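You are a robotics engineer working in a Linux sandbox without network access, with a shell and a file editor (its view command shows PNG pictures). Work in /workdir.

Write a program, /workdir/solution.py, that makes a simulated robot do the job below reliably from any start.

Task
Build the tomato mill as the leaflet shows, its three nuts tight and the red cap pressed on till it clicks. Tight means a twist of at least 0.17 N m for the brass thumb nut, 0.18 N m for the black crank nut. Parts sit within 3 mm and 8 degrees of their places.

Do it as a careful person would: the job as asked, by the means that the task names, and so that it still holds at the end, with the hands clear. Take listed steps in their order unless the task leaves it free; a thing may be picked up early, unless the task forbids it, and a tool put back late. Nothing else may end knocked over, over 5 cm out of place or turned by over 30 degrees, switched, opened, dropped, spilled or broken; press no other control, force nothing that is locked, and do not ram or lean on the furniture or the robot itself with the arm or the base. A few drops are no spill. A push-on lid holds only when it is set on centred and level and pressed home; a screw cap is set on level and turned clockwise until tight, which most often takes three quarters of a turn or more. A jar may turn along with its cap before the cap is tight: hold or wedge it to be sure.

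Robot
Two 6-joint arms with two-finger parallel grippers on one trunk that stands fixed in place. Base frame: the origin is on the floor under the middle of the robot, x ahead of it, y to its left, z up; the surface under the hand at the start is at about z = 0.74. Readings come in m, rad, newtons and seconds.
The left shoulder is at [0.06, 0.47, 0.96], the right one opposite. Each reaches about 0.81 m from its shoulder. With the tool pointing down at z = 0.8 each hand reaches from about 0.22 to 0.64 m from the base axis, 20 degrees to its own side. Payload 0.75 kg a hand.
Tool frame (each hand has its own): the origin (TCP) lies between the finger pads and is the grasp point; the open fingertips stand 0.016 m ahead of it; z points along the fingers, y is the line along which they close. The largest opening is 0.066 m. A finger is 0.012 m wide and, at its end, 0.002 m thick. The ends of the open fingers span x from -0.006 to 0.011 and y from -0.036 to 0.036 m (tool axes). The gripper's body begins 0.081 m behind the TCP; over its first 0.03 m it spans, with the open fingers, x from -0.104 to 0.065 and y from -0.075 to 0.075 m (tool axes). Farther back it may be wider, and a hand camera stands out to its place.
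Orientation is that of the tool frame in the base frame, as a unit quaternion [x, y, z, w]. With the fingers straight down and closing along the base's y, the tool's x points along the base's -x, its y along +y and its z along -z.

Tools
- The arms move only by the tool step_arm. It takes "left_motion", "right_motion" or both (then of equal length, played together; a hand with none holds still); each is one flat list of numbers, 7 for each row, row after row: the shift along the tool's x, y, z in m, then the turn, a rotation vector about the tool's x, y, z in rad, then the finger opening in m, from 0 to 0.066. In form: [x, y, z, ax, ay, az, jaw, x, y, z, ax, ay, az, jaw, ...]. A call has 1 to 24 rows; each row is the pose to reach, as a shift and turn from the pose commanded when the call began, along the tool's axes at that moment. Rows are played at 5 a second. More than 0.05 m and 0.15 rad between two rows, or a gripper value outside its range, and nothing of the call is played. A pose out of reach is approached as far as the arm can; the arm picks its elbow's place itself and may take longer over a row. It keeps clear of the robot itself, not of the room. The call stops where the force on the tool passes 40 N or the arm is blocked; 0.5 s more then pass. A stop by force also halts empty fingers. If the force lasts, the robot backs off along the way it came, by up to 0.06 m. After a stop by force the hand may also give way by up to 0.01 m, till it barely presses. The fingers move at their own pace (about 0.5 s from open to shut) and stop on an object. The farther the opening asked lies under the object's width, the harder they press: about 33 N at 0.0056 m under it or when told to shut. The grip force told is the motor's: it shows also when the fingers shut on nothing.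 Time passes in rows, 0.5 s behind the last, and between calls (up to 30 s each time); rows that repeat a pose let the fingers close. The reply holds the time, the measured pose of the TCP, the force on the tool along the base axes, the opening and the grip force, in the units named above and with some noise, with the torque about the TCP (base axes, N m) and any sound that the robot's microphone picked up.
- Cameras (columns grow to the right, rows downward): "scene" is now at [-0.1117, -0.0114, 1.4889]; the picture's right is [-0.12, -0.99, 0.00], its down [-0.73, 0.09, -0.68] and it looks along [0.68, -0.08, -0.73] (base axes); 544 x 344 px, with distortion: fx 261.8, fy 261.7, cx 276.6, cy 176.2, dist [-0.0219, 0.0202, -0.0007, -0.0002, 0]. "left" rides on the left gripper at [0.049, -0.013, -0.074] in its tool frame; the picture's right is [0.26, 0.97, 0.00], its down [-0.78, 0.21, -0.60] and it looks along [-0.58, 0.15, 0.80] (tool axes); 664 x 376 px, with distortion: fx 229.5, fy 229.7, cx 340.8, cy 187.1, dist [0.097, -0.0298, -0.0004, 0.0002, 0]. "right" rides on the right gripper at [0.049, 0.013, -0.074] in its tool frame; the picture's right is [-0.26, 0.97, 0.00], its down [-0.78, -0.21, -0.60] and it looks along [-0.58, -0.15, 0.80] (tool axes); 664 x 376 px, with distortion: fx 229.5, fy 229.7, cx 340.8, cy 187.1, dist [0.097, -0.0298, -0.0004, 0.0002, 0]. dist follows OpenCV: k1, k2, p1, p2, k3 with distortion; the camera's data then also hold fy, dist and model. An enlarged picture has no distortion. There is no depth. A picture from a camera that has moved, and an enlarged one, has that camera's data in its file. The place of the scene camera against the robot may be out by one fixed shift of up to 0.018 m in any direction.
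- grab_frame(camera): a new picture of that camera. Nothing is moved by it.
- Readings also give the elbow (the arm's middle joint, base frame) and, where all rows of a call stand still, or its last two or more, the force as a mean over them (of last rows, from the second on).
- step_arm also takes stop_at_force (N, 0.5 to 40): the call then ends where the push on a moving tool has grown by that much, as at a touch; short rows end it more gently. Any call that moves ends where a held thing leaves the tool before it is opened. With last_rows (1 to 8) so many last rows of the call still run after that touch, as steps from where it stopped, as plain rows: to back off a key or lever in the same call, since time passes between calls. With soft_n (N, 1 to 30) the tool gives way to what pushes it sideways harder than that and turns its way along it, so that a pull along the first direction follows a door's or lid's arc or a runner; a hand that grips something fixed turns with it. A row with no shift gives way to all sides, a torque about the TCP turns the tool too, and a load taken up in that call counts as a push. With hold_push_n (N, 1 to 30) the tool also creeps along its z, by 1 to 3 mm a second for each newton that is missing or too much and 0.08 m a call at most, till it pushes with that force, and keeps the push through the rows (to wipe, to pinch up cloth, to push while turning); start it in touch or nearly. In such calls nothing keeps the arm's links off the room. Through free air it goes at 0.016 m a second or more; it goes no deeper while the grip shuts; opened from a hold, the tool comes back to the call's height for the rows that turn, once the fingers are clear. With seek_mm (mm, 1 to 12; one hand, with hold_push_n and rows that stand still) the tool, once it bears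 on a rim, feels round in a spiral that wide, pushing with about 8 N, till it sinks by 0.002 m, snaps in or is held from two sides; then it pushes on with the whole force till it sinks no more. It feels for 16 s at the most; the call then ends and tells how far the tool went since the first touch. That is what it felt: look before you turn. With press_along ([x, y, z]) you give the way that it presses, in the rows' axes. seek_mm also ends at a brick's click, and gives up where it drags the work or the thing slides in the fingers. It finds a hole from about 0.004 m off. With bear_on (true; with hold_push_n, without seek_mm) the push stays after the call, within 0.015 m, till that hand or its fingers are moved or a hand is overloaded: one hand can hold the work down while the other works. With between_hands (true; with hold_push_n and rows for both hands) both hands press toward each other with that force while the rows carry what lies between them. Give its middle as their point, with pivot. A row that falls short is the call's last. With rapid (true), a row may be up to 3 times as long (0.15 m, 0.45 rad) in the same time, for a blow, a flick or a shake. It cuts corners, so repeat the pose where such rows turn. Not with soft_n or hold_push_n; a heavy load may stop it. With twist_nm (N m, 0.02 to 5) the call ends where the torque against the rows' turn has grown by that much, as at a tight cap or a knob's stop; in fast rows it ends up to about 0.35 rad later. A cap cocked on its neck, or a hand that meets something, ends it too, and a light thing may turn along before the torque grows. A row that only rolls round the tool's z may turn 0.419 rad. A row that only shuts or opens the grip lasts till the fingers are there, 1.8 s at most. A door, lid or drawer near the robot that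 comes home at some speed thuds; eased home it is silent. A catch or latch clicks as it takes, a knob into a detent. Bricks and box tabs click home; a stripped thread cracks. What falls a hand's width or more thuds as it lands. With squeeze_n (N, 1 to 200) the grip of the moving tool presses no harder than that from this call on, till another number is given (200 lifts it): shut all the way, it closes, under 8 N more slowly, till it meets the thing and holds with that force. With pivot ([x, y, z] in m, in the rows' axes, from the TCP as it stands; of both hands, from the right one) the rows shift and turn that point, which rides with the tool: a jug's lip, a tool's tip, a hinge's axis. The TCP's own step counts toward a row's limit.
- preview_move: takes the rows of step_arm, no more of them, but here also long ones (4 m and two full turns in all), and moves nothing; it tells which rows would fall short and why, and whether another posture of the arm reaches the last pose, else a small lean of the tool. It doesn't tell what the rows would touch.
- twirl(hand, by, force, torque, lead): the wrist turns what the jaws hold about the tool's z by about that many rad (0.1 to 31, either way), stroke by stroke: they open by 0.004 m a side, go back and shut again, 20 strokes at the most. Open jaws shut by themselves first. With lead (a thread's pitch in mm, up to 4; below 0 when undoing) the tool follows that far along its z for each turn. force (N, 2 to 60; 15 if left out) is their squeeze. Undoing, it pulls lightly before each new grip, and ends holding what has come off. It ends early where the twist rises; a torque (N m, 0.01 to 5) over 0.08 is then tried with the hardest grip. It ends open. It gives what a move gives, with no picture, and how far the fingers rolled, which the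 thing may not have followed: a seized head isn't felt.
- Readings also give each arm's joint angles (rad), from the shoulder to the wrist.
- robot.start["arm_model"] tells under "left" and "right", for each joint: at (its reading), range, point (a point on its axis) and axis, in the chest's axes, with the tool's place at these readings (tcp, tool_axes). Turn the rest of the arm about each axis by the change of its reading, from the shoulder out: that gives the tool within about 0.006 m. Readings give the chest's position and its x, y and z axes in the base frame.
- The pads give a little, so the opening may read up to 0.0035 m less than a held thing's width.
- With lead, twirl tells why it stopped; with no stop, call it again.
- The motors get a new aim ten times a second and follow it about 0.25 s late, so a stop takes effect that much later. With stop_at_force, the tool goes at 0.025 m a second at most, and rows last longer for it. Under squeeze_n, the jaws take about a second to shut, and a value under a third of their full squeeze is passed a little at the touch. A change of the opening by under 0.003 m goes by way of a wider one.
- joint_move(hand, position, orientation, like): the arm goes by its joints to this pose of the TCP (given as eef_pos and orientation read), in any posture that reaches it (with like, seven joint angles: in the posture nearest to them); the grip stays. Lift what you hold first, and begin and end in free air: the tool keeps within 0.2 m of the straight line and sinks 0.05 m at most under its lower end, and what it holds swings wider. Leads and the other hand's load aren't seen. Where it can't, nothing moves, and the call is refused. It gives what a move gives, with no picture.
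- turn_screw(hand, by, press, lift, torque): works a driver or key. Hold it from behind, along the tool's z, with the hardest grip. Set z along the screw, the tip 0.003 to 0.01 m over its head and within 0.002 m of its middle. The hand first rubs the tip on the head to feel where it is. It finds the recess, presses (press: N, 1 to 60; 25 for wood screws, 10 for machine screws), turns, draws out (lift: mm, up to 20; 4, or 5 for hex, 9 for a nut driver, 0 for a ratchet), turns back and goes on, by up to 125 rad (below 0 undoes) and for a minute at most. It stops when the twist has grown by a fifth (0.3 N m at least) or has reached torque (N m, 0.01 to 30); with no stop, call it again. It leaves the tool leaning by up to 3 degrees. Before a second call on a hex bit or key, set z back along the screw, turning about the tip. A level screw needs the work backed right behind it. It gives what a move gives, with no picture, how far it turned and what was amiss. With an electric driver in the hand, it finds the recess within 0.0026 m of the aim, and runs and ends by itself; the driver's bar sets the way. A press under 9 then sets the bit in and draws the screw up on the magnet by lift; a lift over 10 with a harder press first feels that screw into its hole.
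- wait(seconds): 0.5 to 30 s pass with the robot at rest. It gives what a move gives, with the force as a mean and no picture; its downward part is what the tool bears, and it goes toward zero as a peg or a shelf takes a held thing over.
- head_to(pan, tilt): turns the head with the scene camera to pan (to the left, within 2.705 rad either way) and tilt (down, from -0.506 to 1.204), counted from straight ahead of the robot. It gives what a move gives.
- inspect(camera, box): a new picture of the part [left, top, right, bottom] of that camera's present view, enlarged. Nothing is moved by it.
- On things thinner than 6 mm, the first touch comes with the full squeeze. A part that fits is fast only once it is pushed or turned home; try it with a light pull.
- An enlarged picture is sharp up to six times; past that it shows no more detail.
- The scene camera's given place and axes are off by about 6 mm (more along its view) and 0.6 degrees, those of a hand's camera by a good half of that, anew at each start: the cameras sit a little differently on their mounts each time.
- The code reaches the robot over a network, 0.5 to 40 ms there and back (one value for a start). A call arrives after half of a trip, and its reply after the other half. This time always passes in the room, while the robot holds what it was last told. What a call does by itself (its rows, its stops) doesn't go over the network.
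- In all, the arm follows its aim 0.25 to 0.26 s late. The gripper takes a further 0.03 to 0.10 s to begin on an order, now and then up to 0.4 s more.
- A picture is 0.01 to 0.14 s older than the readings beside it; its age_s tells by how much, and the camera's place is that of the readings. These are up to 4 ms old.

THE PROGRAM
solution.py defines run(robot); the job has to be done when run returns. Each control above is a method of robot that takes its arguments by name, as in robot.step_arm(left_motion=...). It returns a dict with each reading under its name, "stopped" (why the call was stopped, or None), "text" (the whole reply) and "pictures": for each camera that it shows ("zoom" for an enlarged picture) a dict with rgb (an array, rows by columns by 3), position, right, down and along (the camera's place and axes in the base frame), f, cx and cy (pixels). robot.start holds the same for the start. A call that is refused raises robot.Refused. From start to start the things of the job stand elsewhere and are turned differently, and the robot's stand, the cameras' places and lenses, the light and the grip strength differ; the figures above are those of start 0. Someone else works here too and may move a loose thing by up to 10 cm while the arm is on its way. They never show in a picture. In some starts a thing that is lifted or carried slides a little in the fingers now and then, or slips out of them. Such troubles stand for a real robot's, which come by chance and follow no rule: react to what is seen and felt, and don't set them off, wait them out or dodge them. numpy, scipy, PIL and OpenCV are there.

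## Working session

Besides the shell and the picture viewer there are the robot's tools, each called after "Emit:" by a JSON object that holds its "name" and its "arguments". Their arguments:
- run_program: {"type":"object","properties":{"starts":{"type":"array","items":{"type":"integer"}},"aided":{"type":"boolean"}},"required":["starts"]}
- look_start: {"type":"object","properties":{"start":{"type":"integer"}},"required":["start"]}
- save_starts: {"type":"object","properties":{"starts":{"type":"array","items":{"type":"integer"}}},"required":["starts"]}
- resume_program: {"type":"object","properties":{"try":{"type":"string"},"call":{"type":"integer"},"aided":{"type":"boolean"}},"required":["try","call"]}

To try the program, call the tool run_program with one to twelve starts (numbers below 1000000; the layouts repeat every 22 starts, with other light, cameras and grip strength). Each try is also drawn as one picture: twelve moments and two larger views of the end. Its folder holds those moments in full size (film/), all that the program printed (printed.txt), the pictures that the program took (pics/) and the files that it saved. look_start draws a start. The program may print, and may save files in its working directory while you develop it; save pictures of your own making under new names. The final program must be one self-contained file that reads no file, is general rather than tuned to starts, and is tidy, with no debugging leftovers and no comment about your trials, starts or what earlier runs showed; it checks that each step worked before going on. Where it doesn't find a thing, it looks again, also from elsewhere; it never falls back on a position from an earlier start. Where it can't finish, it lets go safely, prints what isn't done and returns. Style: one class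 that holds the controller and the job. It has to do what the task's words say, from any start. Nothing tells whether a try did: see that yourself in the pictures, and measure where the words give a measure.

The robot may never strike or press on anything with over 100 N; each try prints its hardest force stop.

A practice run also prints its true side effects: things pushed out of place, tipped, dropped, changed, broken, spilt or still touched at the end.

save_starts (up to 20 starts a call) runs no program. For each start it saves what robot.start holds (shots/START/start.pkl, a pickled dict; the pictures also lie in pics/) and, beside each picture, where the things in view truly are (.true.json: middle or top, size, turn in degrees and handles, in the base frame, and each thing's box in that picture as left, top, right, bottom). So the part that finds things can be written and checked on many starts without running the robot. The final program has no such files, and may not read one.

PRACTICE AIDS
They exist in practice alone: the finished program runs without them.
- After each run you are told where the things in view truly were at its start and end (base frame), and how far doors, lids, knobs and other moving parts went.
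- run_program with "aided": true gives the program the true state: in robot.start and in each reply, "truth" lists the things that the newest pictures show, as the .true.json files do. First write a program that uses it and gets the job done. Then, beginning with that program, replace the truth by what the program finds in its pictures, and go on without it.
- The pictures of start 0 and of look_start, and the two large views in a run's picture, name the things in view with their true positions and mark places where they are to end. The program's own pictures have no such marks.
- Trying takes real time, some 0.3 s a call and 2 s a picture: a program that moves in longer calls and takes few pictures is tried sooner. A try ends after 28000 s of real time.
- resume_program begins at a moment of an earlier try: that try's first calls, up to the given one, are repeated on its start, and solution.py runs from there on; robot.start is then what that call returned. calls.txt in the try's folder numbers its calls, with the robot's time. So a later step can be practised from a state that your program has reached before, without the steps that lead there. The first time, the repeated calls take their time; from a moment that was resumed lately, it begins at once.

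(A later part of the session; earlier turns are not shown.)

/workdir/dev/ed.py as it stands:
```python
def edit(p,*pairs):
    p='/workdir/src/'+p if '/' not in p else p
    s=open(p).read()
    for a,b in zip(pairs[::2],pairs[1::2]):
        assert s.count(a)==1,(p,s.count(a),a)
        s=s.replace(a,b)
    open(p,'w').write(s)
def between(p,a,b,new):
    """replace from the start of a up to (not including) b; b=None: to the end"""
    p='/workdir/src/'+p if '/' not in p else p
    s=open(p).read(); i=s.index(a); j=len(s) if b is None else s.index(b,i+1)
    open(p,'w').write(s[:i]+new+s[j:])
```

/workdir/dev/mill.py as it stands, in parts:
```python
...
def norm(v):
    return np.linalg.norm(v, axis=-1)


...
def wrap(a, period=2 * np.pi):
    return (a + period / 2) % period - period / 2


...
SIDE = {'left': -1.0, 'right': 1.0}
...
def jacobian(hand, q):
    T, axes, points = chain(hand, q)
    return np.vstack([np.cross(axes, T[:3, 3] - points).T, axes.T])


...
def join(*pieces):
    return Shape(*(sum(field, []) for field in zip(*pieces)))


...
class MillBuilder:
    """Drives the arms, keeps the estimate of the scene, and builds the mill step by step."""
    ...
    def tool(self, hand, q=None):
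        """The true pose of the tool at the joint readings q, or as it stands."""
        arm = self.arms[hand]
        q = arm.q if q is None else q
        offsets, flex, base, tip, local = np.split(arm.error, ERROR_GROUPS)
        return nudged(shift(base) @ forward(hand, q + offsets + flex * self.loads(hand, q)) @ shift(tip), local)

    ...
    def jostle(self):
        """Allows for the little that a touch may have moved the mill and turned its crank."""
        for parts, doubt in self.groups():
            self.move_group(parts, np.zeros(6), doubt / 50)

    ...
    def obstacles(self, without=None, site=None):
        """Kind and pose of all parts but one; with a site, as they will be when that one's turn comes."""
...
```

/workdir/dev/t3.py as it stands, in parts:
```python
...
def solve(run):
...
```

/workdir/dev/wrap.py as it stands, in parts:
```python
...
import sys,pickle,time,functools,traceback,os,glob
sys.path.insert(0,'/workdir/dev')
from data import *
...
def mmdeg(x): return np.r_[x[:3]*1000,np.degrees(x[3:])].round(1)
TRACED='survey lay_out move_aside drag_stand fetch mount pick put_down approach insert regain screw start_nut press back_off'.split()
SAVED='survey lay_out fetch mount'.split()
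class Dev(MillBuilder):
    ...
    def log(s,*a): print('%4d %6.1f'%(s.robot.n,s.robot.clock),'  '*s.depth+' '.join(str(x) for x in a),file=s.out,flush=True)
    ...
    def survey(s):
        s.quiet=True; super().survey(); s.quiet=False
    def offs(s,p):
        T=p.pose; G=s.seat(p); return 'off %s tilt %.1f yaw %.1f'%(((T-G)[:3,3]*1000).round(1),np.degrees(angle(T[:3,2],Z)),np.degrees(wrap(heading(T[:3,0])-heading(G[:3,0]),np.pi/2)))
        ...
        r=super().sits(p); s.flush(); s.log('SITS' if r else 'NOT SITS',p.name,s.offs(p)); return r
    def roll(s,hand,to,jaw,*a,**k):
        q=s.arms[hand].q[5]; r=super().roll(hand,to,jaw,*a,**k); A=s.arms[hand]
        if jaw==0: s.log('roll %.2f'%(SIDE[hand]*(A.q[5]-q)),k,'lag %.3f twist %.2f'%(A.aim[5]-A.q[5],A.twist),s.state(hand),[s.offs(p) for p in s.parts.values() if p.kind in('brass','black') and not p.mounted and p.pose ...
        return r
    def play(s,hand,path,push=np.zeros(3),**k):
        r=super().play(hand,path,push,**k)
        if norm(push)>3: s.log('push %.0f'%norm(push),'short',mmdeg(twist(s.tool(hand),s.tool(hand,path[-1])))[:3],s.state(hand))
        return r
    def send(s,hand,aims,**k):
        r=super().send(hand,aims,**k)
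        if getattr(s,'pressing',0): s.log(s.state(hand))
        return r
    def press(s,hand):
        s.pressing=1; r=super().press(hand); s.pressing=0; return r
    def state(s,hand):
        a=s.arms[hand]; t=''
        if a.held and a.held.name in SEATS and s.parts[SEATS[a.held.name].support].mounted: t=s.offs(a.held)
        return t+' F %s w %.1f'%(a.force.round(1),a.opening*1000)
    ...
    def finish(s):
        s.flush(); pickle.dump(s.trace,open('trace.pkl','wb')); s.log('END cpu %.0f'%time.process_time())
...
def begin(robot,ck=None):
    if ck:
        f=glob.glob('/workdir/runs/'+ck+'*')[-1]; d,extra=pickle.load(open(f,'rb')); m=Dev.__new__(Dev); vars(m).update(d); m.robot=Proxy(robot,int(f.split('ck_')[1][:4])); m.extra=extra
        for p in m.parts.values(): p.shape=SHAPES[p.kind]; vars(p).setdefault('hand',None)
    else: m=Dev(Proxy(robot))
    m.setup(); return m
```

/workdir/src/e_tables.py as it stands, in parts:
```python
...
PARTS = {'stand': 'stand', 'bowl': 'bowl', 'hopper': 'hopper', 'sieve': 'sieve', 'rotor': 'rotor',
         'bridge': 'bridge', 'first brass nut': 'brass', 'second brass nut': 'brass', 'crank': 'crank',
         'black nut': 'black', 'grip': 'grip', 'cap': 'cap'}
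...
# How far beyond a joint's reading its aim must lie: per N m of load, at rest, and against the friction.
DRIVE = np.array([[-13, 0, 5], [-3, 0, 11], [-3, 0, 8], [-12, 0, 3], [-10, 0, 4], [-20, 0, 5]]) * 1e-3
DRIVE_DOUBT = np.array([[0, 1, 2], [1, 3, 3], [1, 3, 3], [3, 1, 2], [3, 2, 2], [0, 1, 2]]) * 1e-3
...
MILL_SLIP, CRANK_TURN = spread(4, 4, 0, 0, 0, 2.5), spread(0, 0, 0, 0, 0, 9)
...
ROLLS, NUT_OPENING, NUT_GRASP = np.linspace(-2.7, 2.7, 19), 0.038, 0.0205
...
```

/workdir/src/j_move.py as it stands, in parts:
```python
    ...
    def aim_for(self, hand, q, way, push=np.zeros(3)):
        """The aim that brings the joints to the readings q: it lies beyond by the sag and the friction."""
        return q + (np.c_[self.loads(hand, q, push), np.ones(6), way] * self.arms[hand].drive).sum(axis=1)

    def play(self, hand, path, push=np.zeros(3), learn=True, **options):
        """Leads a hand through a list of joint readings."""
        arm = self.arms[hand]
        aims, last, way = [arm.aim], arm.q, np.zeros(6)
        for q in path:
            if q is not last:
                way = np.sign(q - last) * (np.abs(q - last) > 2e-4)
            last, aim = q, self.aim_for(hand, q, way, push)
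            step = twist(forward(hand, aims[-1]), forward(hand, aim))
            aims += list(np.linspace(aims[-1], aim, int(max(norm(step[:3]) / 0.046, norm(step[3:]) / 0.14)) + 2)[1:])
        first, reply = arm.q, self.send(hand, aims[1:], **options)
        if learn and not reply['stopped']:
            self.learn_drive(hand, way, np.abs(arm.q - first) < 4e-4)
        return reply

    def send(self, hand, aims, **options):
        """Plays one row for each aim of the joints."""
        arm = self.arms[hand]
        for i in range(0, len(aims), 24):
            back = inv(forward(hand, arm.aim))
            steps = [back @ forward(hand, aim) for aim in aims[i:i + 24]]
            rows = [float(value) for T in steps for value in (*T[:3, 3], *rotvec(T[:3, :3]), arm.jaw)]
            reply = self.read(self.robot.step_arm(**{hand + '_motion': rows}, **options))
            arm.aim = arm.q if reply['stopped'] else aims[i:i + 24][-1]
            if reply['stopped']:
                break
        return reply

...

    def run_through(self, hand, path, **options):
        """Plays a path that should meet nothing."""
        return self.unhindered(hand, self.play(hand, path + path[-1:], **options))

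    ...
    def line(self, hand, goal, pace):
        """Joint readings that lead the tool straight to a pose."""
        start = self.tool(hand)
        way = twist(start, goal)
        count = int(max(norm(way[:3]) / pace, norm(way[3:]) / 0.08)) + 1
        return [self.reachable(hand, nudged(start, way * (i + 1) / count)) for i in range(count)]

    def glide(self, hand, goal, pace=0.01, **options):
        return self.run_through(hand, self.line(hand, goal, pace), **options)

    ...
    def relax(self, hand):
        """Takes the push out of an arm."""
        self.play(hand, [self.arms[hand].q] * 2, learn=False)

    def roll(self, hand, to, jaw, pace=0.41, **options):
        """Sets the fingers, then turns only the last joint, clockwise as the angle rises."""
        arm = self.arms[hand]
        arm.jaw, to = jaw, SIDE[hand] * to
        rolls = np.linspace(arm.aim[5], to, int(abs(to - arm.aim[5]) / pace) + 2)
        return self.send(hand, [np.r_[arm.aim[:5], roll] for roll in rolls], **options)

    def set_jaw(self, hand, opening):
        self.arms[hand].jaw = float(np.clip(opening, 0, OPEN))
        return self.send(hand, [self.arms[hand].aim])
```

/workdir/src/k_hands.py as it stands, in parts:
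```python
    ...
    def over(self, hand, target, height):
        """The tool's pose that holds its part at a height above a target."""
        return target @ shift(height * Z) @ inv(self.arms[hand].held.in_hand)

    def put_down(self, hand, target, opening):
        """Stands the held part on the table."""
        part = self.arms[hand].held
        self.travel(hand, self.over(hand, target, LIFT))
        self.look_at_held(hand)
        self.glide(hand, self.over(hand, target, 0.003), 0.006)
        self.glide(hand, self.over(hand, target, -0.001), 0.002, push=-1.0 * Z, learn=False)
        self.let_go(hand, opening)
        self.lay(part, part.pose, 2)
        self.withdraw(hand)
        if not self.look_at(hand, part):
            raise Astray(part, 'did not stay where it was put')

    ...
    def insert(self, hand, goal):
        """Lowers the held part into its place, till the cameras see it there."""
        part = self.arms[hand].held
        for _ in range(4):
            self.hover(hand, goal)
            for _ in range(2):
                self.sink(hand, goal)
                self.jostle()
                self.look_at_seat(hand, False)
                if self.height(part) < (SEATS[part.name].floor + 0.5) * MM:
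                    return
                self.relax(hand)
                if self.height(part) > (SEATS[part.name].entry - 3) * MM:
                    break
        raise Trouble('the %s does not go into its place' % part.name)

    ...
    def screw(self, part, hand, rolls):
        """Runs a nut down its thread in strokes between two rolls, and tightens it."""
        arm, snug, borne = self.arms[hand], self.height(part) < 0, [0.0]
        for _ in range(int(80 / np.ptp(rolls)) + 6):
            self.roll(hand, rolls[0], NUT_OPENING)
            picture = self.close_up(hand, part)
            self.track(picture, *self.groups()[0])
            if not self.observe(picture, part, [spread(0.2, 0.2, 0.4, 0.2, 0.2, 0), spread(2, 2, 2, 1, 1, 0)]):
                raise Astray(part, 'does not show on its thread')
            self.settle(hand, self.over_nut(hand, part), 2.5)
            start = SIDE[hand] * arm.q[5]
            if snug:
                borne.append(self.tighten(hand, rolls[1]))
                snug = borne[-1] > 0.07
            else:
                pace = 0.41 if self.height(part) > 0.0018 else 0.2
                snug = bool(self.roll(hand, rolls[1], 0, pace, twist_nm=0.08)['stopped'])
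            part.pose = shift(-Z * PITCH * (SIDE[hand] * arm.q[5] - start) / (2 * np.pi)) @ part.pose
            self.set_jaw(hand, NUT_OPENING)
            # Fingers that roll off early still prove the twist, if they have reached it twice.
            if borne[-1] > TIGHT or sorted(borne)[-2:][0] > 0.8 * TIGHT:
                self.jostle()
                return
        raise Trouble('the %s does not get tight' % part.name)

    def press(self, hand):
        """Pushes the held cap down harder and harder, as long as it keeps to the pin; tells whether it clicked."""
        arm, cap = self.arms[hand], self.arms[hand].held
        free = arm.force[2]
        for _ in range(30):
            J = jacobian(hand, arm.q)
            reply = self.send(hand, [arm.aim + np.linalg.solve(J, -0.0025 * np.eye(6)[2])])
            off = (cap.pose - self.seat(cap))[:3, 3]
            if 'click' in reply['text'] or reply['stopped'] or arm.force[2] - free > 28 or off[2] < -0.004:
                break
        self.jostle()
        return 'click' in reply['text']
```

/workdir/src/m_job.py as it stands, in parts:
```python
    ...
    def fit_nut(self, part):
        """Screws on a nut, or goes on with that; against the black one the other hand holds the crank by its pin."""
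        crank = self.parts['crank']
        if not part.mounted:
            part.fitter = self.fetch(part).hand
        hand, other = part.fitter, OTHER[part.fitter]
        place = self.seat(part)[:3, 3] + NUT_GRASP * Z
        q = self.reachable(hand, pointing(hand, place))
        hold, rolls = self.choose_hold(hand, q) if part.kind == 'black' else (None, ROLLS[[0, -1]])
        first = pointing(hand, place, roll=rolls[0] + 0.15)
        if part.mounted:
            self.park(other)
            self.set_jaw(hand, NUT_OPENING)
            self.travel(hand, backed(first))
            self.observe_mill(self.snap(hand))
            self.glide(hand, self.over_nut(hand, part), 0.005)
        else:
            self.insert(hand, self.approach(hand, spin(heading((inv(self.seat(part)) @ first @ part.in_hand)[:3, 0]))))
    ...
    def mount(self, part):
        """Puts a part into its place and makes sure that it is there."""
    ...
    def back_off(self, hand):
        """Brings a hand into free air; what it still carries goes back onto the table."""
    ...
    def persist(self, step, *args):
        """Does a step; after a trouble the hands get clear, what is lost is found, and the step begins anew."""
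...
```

```bash
cd /workdir; cat > /tmp/e3.py <<'E'
import sys; sys.path.insert(0,'/workdir/dev')
from ed import *
edit('e_tables.py',"[-12, 0, 3]","[-10, 0, 3]")
edit('j_move.py',"def play(self, hand, path, push=np.zeros(3), learn=True, **options):","def play(self, hand, path, learn=True):",
"self.aim_for(hand, q, way, push)\n","self.aim_for(hand, q, way)\n","self.send(hand, aims[1:], **options)","self.send(hand, aims[1:])",
"def run_through(self, hand, path, **options):","def run_through(self, hand, path, learn=True):","self.play(hand, path + path[-1:], **options)","self.play(hand, path + path[-1:], learn)",
"def glide(self, hand, goal, pace=0.01, **options):","def glide(self, hand, goal, pace=0.01, learn=True):","self.line(hand, goal, pace), **options)","self.line(hand, goal, pace), learn)")
edit('k_hands.py',"self.over(hand, target, -0.001), 0.002, push=-1.0 * Z, learn=False)","self.over(hand, target, -0.0025), 0.002, learn=False)",
"""                snug = bool(self.roll(hand, rolls[1], 0, pace, twist_nm=0.08)['stopped'])
""","""                if self.roll(hand, rolls[1], 0, pace, twist_nm=0.08)['stopped']:
                    self.relax(hand)
                    snug = True
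""","""            self.set_jaw(hand, NUT_OPENING)
            # Fingers""","""            # Fingers""","""                self.jostle()
                return
        raise""","""                self.set_jaw(hand, NUT_OPENING)
                self.jostle()
                return
        raise""",
"""        free = arm.force[2]
        for _ in range(30):
            J = jacobian(hand, arm.q)
            reply = self.send(hand, [arm.aim + np.linalg.solve(J, -0.0025 * np.eye(6)[2])])
""","""        q, free, way = arm.q, arm.force[2], np.sign(-jacobian(hand, arm.q)[2].round(1))
        for push in range(3, 70, 3):
            reply = self.send(hand, [self.aim_for(hand, q, way, -push * Z)])
""")
edit('m_job.py',"roll=rolls[0] + 0.15)","roll=SIDE[hand] * (rolls[0] + 0.15))")
p='/workdir/dev/wrap.py'
between(p,"    def roll(s","    def send(s","""    def roll(s,hand,to,jaw,*a,**k):
        q=s.arms[hand].q[5]; r=super().roll(hand,to,jaw,*a,**k); A=s.arms[hand]
        if getattr(s,'tight',None) is not None: s.tight.append('%.2f|%.1f|%.1f'%(A.twist,A.opening*1000,norm((s.tool(hand)-s.tight0)[:2,3])*1000))
        elif jaw==0: s.log('roll %.2f'%(SIDE[hand]*(A.q[5]-q)),k,'twist %.2f'%A.twist,s.state(hand),[s.offs(p) for p in s.parts.values() if p.kind in('brass','black') and p.mounted and norm((p.pose-s.tool(hand))[:3,3])<0.04])
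        return r
    def tighten(s,hand,limit):
        s.tight=[]; s.tight0=s.tool(hand)
        try: r=super().tighten(hand,limit)
        finally: s.log('TIGHTEN',' '.join(s.tight)); s.tight=None
        s.log('borne %.2f'%r); return r
    def haul(s,hand,by):
        s.hauling=[s.tool(hand)]; r=super().haul(hand,by); s.log('HAUL',hand,(by*1000).round(),' '.join(s.hauling[1:])); s.hauling=None; return r
    def move_group(s,parts,move,doubt):
        if np.any(move): s.log('GROUP',parts[0].name,mmdeg(move))
        super().move_group(parts,move,doubt)
""")
edit(p,"""        if getattr(s,'pressing',0): s.log(s.state(hand))
""","""        A=s.arms[hand]
        if getattr(s,'pressing',0): s.log(s.state(hand))
        if getattr(s,'hauling',0): s.hauling.append('%.0f,%.0f|%.0f|%.0f'%(*((s.tool(hand)-s.hauling[0])[:2,3]*1000),(A.aim-A.q)[0]*1000,norm(A.force)))
""","screw start_nut press back_off'","screw start_nut press back_off align_crank'")
E
python /tmp/e3.py && ./build.sh && cp solution.py dev/full.py && cat > solution.py <<'E'
import sys; sys.path.insert(0,'/workdir/dev')
from wrap import *
def run(robot):
    m=begin(robot)
    try:
        m.survey(); m.persist(m.lay_out)
        P=m.parts
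        for n in ('hopper','bridge','first brass nut'): m.mount(P[n])
    except Exception as e: m.log(traceback.format_exc()); print(repr(e))
    try:
        for h in SIDE: m.back_off(h)
        m.obstacles=lambda without=None,site=None: MillBuilder.obstacles(m,without)
        m.groups=lambda: [([P['crank']]+[P[n] for n in ('grip','cap') if P[n].mounted],MILL_SLIP)]
        P['crank'].mounted=True
        for n in ('grip','cap'): m.mount(P[n])
    except Exception as e: m.log(traceback.format_exc()); print(repr(e))
    m.finish()
E
```

```text
(no output)
```

Emit:
{"name": "run_program", "arguments": {"starts": [1,6,12]}}

```text
start 1: the program ran to its end; ended at 474 s after 329 calls; force stops 0; side effects: none; picture: runs/023_start1/film.png
truly, at the start (base frame, m): tomato mill stand middle [0.461, -0.147, 0.819], turned -75.0 degrees; sauce bowl middle [0.4, 0.127, 0.766], turned 108.0 degrees; mill hopper middle [0.357, -0.406, 0.773], turned 8.0 degrees; sieve disc middle [0.478, 0.294, 0.75], turned 44.0 degrees; mill rotor middle [0.55, 0.116, 0.786], turned -97.0 degrees; mill bridge middle [0.306, -0.146, 0.745], turned -85.0 degrees; mill crank middle [0.561, -0.345, 0.767], turned 82.0 degrees; wooden grip middle [0.645, 0.017, 0.758], turned -61.0 degrees; brass thumb nut middle [0.654, 0.227, 0.746], turned 144.0 degrees; brass thumb nut middle [0.627, -0.136, 0.746], turned -52.0 degrees; black crank nut middle [0.639, -0.513, 0.747], turned 94.0 degrees; red grip cap middle [0.627, -0.463, 0.747], turned -169.0 degrees
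truly, at the end (base frame, m): tomato mill stand middle [0.365, -0.045, 0.819], turned -56.0 degrees; sauce bowl middle [0.4, 0.127, 0.766], turned 108.0 degrees; mill hopper middle [0.359, -0.405, 0.773], turned 14.0 degrees; sieve disc middle [0.478, 0.294, 0.75], turned 44.0 degrees; mill rotor middle [0.55, 0.116, 0.786], turned -97.0 degrees; mill bridge middle [0.496, -0.599, 0.745], turned 160.0 degrees; mill crank middle [0.561, -0.345, 0.767], turned 82.0 degrees; wooden grip middle [0.645, 0.017, 0.758], turned -61.0 degrees; brass thumb nut middle [0.575, 0.244, 0.746], turned -175.0 degrees; brass thumb nut middle [0.349, -0.227, 0.746], turned -142.0 degrees; black crank nut middle [0.639, -0.513, 0.747], turned 94.0 degrees
Trouble: the right arm cannot reach [ 0.37 -0.03  0.79]
Trouble: the stand is not where it was
Trouble: the right arm cannot reach [ 0.44 -0.14  0.79]
Trouble: the stand is not where it was
Trouble('the hopper does not show in the fingers')
Trouble('there is no way to bring the grip to the mill')

start 6: the program ran to its end; ended at 879 s after 649 calls; force stops 0; side effects: mill grip is still touched; picture: runs/023_start6/film.png
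truly, at the start (base frame, m): tomato mill stand middle [0.531, -0.205, 0.819], turned -10.0 degrees; sauce bowl middle [0.389, 0.027, 0.766], turned -121.0 degrees; mill hopper middle [0.309, -0.441, 0.773], turned 120.0 degrees; sieve disc middle [0.562, 0.267, 0.75], turned 164.0 degrees; mill rotor middle [0.558, 0.055, 0.786], turned -119.0 degrees; mill bridge middle [0.253, -0.093, 0.745], turned -99.0 degrees; mill crank middle [0.608, -0.461, 0.767], turned -50.0 degrees; wooden grip middle [0.354, -0.134, 0.758], turned 93.0 degrees; brass thumb nut middle [0.346, 0.187, 0.746], turned 58.0 degrees; brass thumb nut middle [0.343, -0.259, 0.746], turned 44.0 degrees; black crank nut middle [0.526, -0.593, 0.747], turned -32.0 degrees; red grip cap middle [0.541, -0.032, 0.747], turned -177.0 degrees
truly, at the end (base frame, m): tomato mill stand middle [0.394, -0.11, 0.819], turned -42.0 degrees; sauce bowl middle [0.416, 0.102, 0.766], turned -116.0 degrees; mill hopper middle [0.396, -0.11, 0.845], turned -42.0 degrees; sieve disc middle [0.258, 0.052, 0.75], turned 144.0 degrees; mill rotor middle [0.558, 0.055, 0.786], turned -119.0 degrees; mill bridge middle [0.395, -0.111, 0.883], turned -41.0 degrees; mill crank middle [0.608, -0.461, 0.767], turned -50.0 degrees; wooden grip middle [0.272, -0.199, 0.799], turned 135.0 degrees; brass thumb nut middle [0.324, -0.048, 0.894], turned 123.0 degrees; brass thumb nut middle [0.343, -0.259, 0.746], turned 44.0 degrees; black crank nut middle [0.526, -0.593, 0.747], turned -32.0 degrees; red grip cap middle [0.467, 0.003, 0.747], turned -157.0 degrees
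Trouble: the bowl is not where it was
AttributeError("Can't get local object 'run.<locals>.<lambda>'")

start 12: the program ran to its end; ended at 661 s after 489 calls; force stops 0; side effects: mill grip is still touched; picture: runs/023_start12/film.png
truly, at the start (base frame, m): tomato mill stand middle [0.418, -0.058, 0.819], turned -84.0 degrees; sauce bowl middle [0.281, 0.147, 0.766], turned 175.0 degrees; mill hopper middle [0.38, -0.505, 0.773], turned -14.0 degrees; sieve disc middle [0.369, 0.3, 0.75], turned 88.0 degrees; mill rotor middle [0.488, 0.248, 0.786], turned -171.0 degrees; mill bridge middle [0.239, -0.054, 0.745], turned -97.0 degrees; mill crank middle [0.478, -0.263, 0.767], turned -170.0 degrees; wooden grip middle [0.579, -0.21, 0.758], turned 156.0 degrees; brass thumb nut middle [0.275, 0.309, 0.746], turned 119.0 degrees; brass thumb nut middle [0.538, -0.092, 0.746], turned 76.0 degrees; black crank nut middle [0.301, -0.145, 0.747], turned -113.0 degrees; red grip cap middle [0.491, -0.321, 0.747], turned -158.0 degrees
truly, at the end (base frame, m): tomato mill stand middle [0.37, -0.037, 0.819], turned -81.0 degrees; sauce bowl middle [0.281, 0.147, 0.766], turned 175.0 degrees; mill hopper middle [0.371, -0.036, 0.845], turned 99.0 degrees; sieve disc middle [0.369, 0.3, 0.75], turned 88.0 degrees; mill rotor middle [0.488, 0.248, 0.786], turned -171.0 degrees; mill bridge middle [0.37, -0.037, 0.883], turned 99.0 degrees; mill crank middle [0.478, -0.263, 0.767], turned -170.0 degrees; wooden grip middle [0.582, -0.195, 0.754], turned -166.0 degrees; brass thumb nut middle [0.355, 0.056, 0.894], turned -160.0 degrees; brass thumb nut middle [0.525, -0.173, 0.746], turned 86.0 degrees; black crank nut middle [0.278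, -0.176, 0.747], turned -113.0 degrees; red grip cap middle [0.491, -0.321, 0.747], turned -158.0 degrees; tomato mill leaflet middle [0.75, -0.042, 0.873], turned -85.0 degrees
Astray('the grip is not between the fingers')
```

```bash
cd /workdir; for s in 1 6 12; do echo == $s; W=900 ./lg 023_start$s | grep -E "HAUL|TROUBLE|TIGHTEN|borne|GROUP|roll |SITS"; done
```

```text
== 1
152  TROUBLE Trouble the right arm cannot reach [ 0.37 -0.03 0.79]
157  TROUBLE Astray the stand is not where it was
193  TROUBLE Trouble the right arm cannot reach [ 0.44 -0.14 0.79]
200  TROUBLE Astray the stand is not where it was
246  HAUL left [-66. 19. 0.] -10,7|22|20 -28,17|36|21 -45,23|52|19 -57,26|72|20 -70,25|68|11 -78,21|49|13 -79,20|26|24 -79,16|3|29 -78,15|-22|27 -77,13|-44|28 -72,10|-59|17 -71,11|-73|16 -71,11|-88|15 -56,37|-50|18 -55,39|-16|7 -55,39|16|25 -56,27|40|23 -62,18|46|20 -62,18|-0|1
316  TROUBLE Trouble the hopper does not show in the fingers
329  TROUBLE Trouble there is no way to bring the grip to the mill
== 6
52  TROUBLE Astray the bowl is not where it was
157  HAUL right [-65. 76. 0.] -0,0|46|14 -1,1|92|20 -4,4|94|19 -6,7|94|20 -15,10|89|20 -27,13|84|18 -29,14|93|19 -31,20|85|15 -36,23|89|18 -49,24|81|19 -53,28|83|14 -52,28|1|3
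182  HAUL right [-56. 83. -0.] 0,0|56|15 -1,6|88|19 -1,11|89|20 -2,16|90|20 -3,17|95|20 -6,19|94|20 -6,19|94|19 -6,20|95|18 -13,23|85|20 -25,22|83|20 -25,24|90|15 -25,30|77|14 -25,30|-1|4
209  HAUL right [-53. 85. -0.] 0,2|48|14 1,13|75|15 1,21|84|15 1,26|86|18 0,28|94|18 -9,28|86|18 -9,29|92|16 -10,32|88|14 -14,32|88|16 -26,31|81|17 -27,35|83|14 -28,44|70|14 -28,44|-1|1
250  HAUL right [-51. 86. -0.] 0,3|58|20 1,14|72|19 3,23|79|17 3,29|85|19 0,33|81|14 -8,31|85|18 -7,32|94|15 -8,35|83|17 -8,35|-0|3
276  HAUL right [-57. 82. -0.] 1,4|50|15 2,14|75|15 3,20|82|16 3,26|81|16 3,26|88|15 -4,24|85|17 -4,25|88|14 -4,26|88|18 -4,26|80|16 -14,23|81|16 -14,26|79|13 -14,32|73|16 -14,32|2|2
295  HAUL right [-58. 82. -0.] 1,5|55|18 2,15|74|18 3,22|79|20 1,32|70|13 0,34|86|19 -1,36|-6|4
323  HAUL right [-58. 74. -0.] -0,0|45|9 -1,1|89|15 -1,1|94|16 -1,1|93|14 -7,1|90|18 -16,-0|89|17 -16,0|90|15 -16,1|90|14 -19,1|88|19 -27,-1|86|18 -27,-0|89|14 -26,6|75|11 -24,11|76|14 -24,11|-0|3
461  SITS hopper off [ 0.8 -0.2 0.6] tilt 0.4 yaw 1.5
535  SITS bridge off [ 0.1 -0.1 0.7] tilt 0.6 yaw 0.6
581  roll 5.19 {'twist_nm': 0.15} twist 0.04 off [-0.9 0.6 5.8] tilt 1.1 yaw 18.0 F [-0.5 -2.4 2.5] w 23.2 []
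590  roll 5.37 {'twist_nm': 0.08} twist 0.04 F [-0.2 1.7 -0.4] w 23.6 ['off [-0.2 0.1 6. ] tilt 0.6 yaw 17.5']
599  roll 5.38 {'twist_nm': 0.08} twist 0.06 F [ 1.4 1.6 -0.3] w 23.9 ['off [-0.3 0.1 5. ] tilt 0.3 yaw 17.5']
603  roll 5.38 {'twist_nm': 0.08} twist 0.06 F [ 1.6 2.3 -0.3] w 23.3 ['off [-0.3 0. 4. ] tilt 0.3 yaw 17.4']
607  roll 5.39 {'twist_nm': 0.08} twist 0.07 F [2.6 4. 1. ] w 23.2 ['off [-0.4 0. 3.2] tilt 0.3 yaw 17.4']
611  roll 5.38 {'twist_nm': 0.08} twist 0.06 F [0.7 2.2 0.3] w 23.8 ['off [-0.5 0. 2.2] tilt 0.3 yaw 17.4']
615  roll 5.38 {'twist_nm': 0.08} twist 0.09 F [ 2.3 4.3 -0.8] w 23.8 ['off [-0.5 0.1 1.2] tilt 0.4 yaw 17.4']
621  roll 0.64 {'twist_nm': 0.08} twist -0.27 F [-1.2 0.8 -0.8] w 23.2 ['off [-0.5 -0.1 0.4] tilt 0.5 yaw 17.4']
627  TIGHTEN 0.07|38.2|0.3 0.14|23.2|0.6 0.43|23.3|0.1
627  borne 0.36
631  SITS first brass nut off [-0.2 0.6 1.3] tilt 1.9 yaw 17.5
== 12
158  HAUL right [-59. 19. -0.] -1,-0|38|15 -18,-0|55|15 -25,0|76|14 -29,0|83|14 -55,-2|55|14 -55,1|81|24 -53,19|75|17 -53,19|84|13 -53,19|10|2
193  HAUL right [-34. 3. -0.] -8,-4|23|15 -24,-10|54|16 -25,-10|86|18 -25,-10|95|17 -50,-10|75|16 -49,-8|73|25 -40,4|64|28 -35,9|53|26 -35,9|41|18 -35,9|30|10 -35,9|21|6 -35,9|11|8 -35,9|1|10 -35,8|-9|16 -36,8|-19|18 -37,6|-29|16 -38,6|-1|6
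303  SITS hopper off [0.4 0.6 0.4] tilt 0.1 yaw 1.0
358  SITS bridge off [-0.7 -0.7 1. ] tilt 0.4 yaw 0.5
410  roll 5.23 {'twist_nm': 0.15} twist 0.08 off [-0.6 0.5 4.8] tilt 1.3 yaw -26.5 F [0.6 2.5 8.6] w 23.2 []
422  roll 5.37 {'twist_nm': 0.08} twist 0.09 F [ 1. -1. 0.] w 23.6 ['off [-0.3 0.2 5.6] tilt 0.4 yaw -26.1']
425  roll 5.38 {'twist_nm': 0.08} twist 0.07 F [-1.1 1.4 -0.1] w 23.9 ['off [-0.4 0.3 4.7] tilt 0.6 yaw -26.0']
430  roll 5.37 {'twist_nm': 0.08} twist 0.08 F [ 2.3 -4.6 -0.5] w 23.6 ['off [-0.4 0.3 3.6] tilt 0.5 yaw -26.0']
434  roll 5.39 {'twist_nm': 0.08} twist 0.07 F [-0.5 0.9 -0.2] w 23.2 ['off [-0.4 0.3 2.8] tilt 0.6 yaw -26.0']
438  roll 5.37 {'twist_nm': 0.08} twist 0.08 F [ 4.7 -6.2 4.1] w 23.9 ['off [-0.4 0.3 1.8] tilt 0.4 yaw -26.0']
444  roll 5.38 {'twist_nm': 0.08} twist 0.06 F [-1.7 3.2 1.4] w 23.9 ['off [-0.4 0.3 0.8] tilt 0.6 yaw -25.9']
447  roll 0.50 {'twist_nm': 0.08} twist -0.19 F [-0.3 1.2 -1.7] w 23.2 ['off [-0.3 0.3 -0.1] tilt 0.4 yaw -25.9']
456  TIGHTEN 0.05|38.4|0.5 0.09|23.9|0.8 0.33|23.9|0.8
456  borne 0.28
460  SITS first brass nut off [-0. 1.3 0.3] tilt 0.7 yaw -26.1
489  TROUBLE Astray the grip is not between the fingers
```

```bash
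cd /workdir; ls; ls src runs dev; wc -l src/*.py; cat solution.py
```

```text
__pycache__
build.sh
dev
lg
mont.py
pics
runs
shots
solution.py
src
start0
v
dev:
006_start0.pkl
006_start10.pkl
006_start3.pkl
006_start8.pkl
007_start16.pkl
007_start18.pkl
__pycache__
ba.py
c1.py
ctl.py
d1.py
d2.py
d3.py
data.py
dims.json
drv.py
ed.py
full.py
h1.py
h2.py
k1.py
k2.py
k3.py
kin.py
logs.py
mill.py
p1.py
p2.py
p3.py
p4.py
p5.py
plot.py
pp.sh
shapes.py
t1.py
t2.py
t3.py
t4.py
t5.py
t6.py
t7.py
u1.py
u2.py
u3.py
u4.py
u5.py
u6.py
u7.py
u8.py
vis.py
wrap.py

runs:
002_start1
003_start0
004_start0
005_start0
006_start0
006_start10
006_start3
006_start8
007_start16
007_start18
008_start0
008_start5
009_start0
010_start0
011_start1
011_start11
011_start12
011_start13
011_start14
011_start15
011_start2
011_start4
011_start6
011_start7
011_start8
011_start9
012_start0
013_start0
014_start0
014_start1
014_start2
015_start18
016_start18
017_start18
018_start18
019_start18
020_start18
021_start0
021_start18
021_start3
021_start5
022_start0
022_start1
022_start12
022_start18
022_start3
022_start6
023_start1
023_start12
023_start6

src:
a_geometry.py
b_shapes.py
c_vision.py
d_grasps.py
e_tables.py
f_find.py
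g_class.py
h_look.py
i_plan.py
j_move.py
k_hands.py
m_job.py
   196 src/a_geometry.py
   175 src/b_shapes.py
   163 src/c_vision.py
   126 src/d_grasps.py
    99 src/e_tables.py
   107 src/f_find.py
   176 src/g_class.py
   213 src/h_look.py
   294 src/i_plan.py
   148 src/j_move.py
   285 src/k_hands.py
   195 src/m_job.py
  2177 total
import sys; sys.path.insert(0,'/workdir/dev')
from wrap import *
def run(robot):
    m=begin(robot)
    try:
        m.survey(); m.persist(m.lay_out)
        P=m.parts
        for n in ('hopper','bridge','first brass nut'): m.mount(P[n])
    except Exception as e: m.log(traceback.format_exc()); print(repr(e))
    try:
        for h in SIDE: m.back_off(h)
        m.obstacles=lambda without=None,site=None: MillBuilder.obstacles(m,without)
        m.groups=lambda: [([P['crank']]+[P[n] for n in ('grip','cap') if P[n].mounted],MILL_SLIP)]
        P['crank'].mounted=True
        for n in ('grip','cap'): m.mount(P[n])
    except Exception as e: m.log(traceback.format_exc()); print(repr(e))
    m.finish()
```

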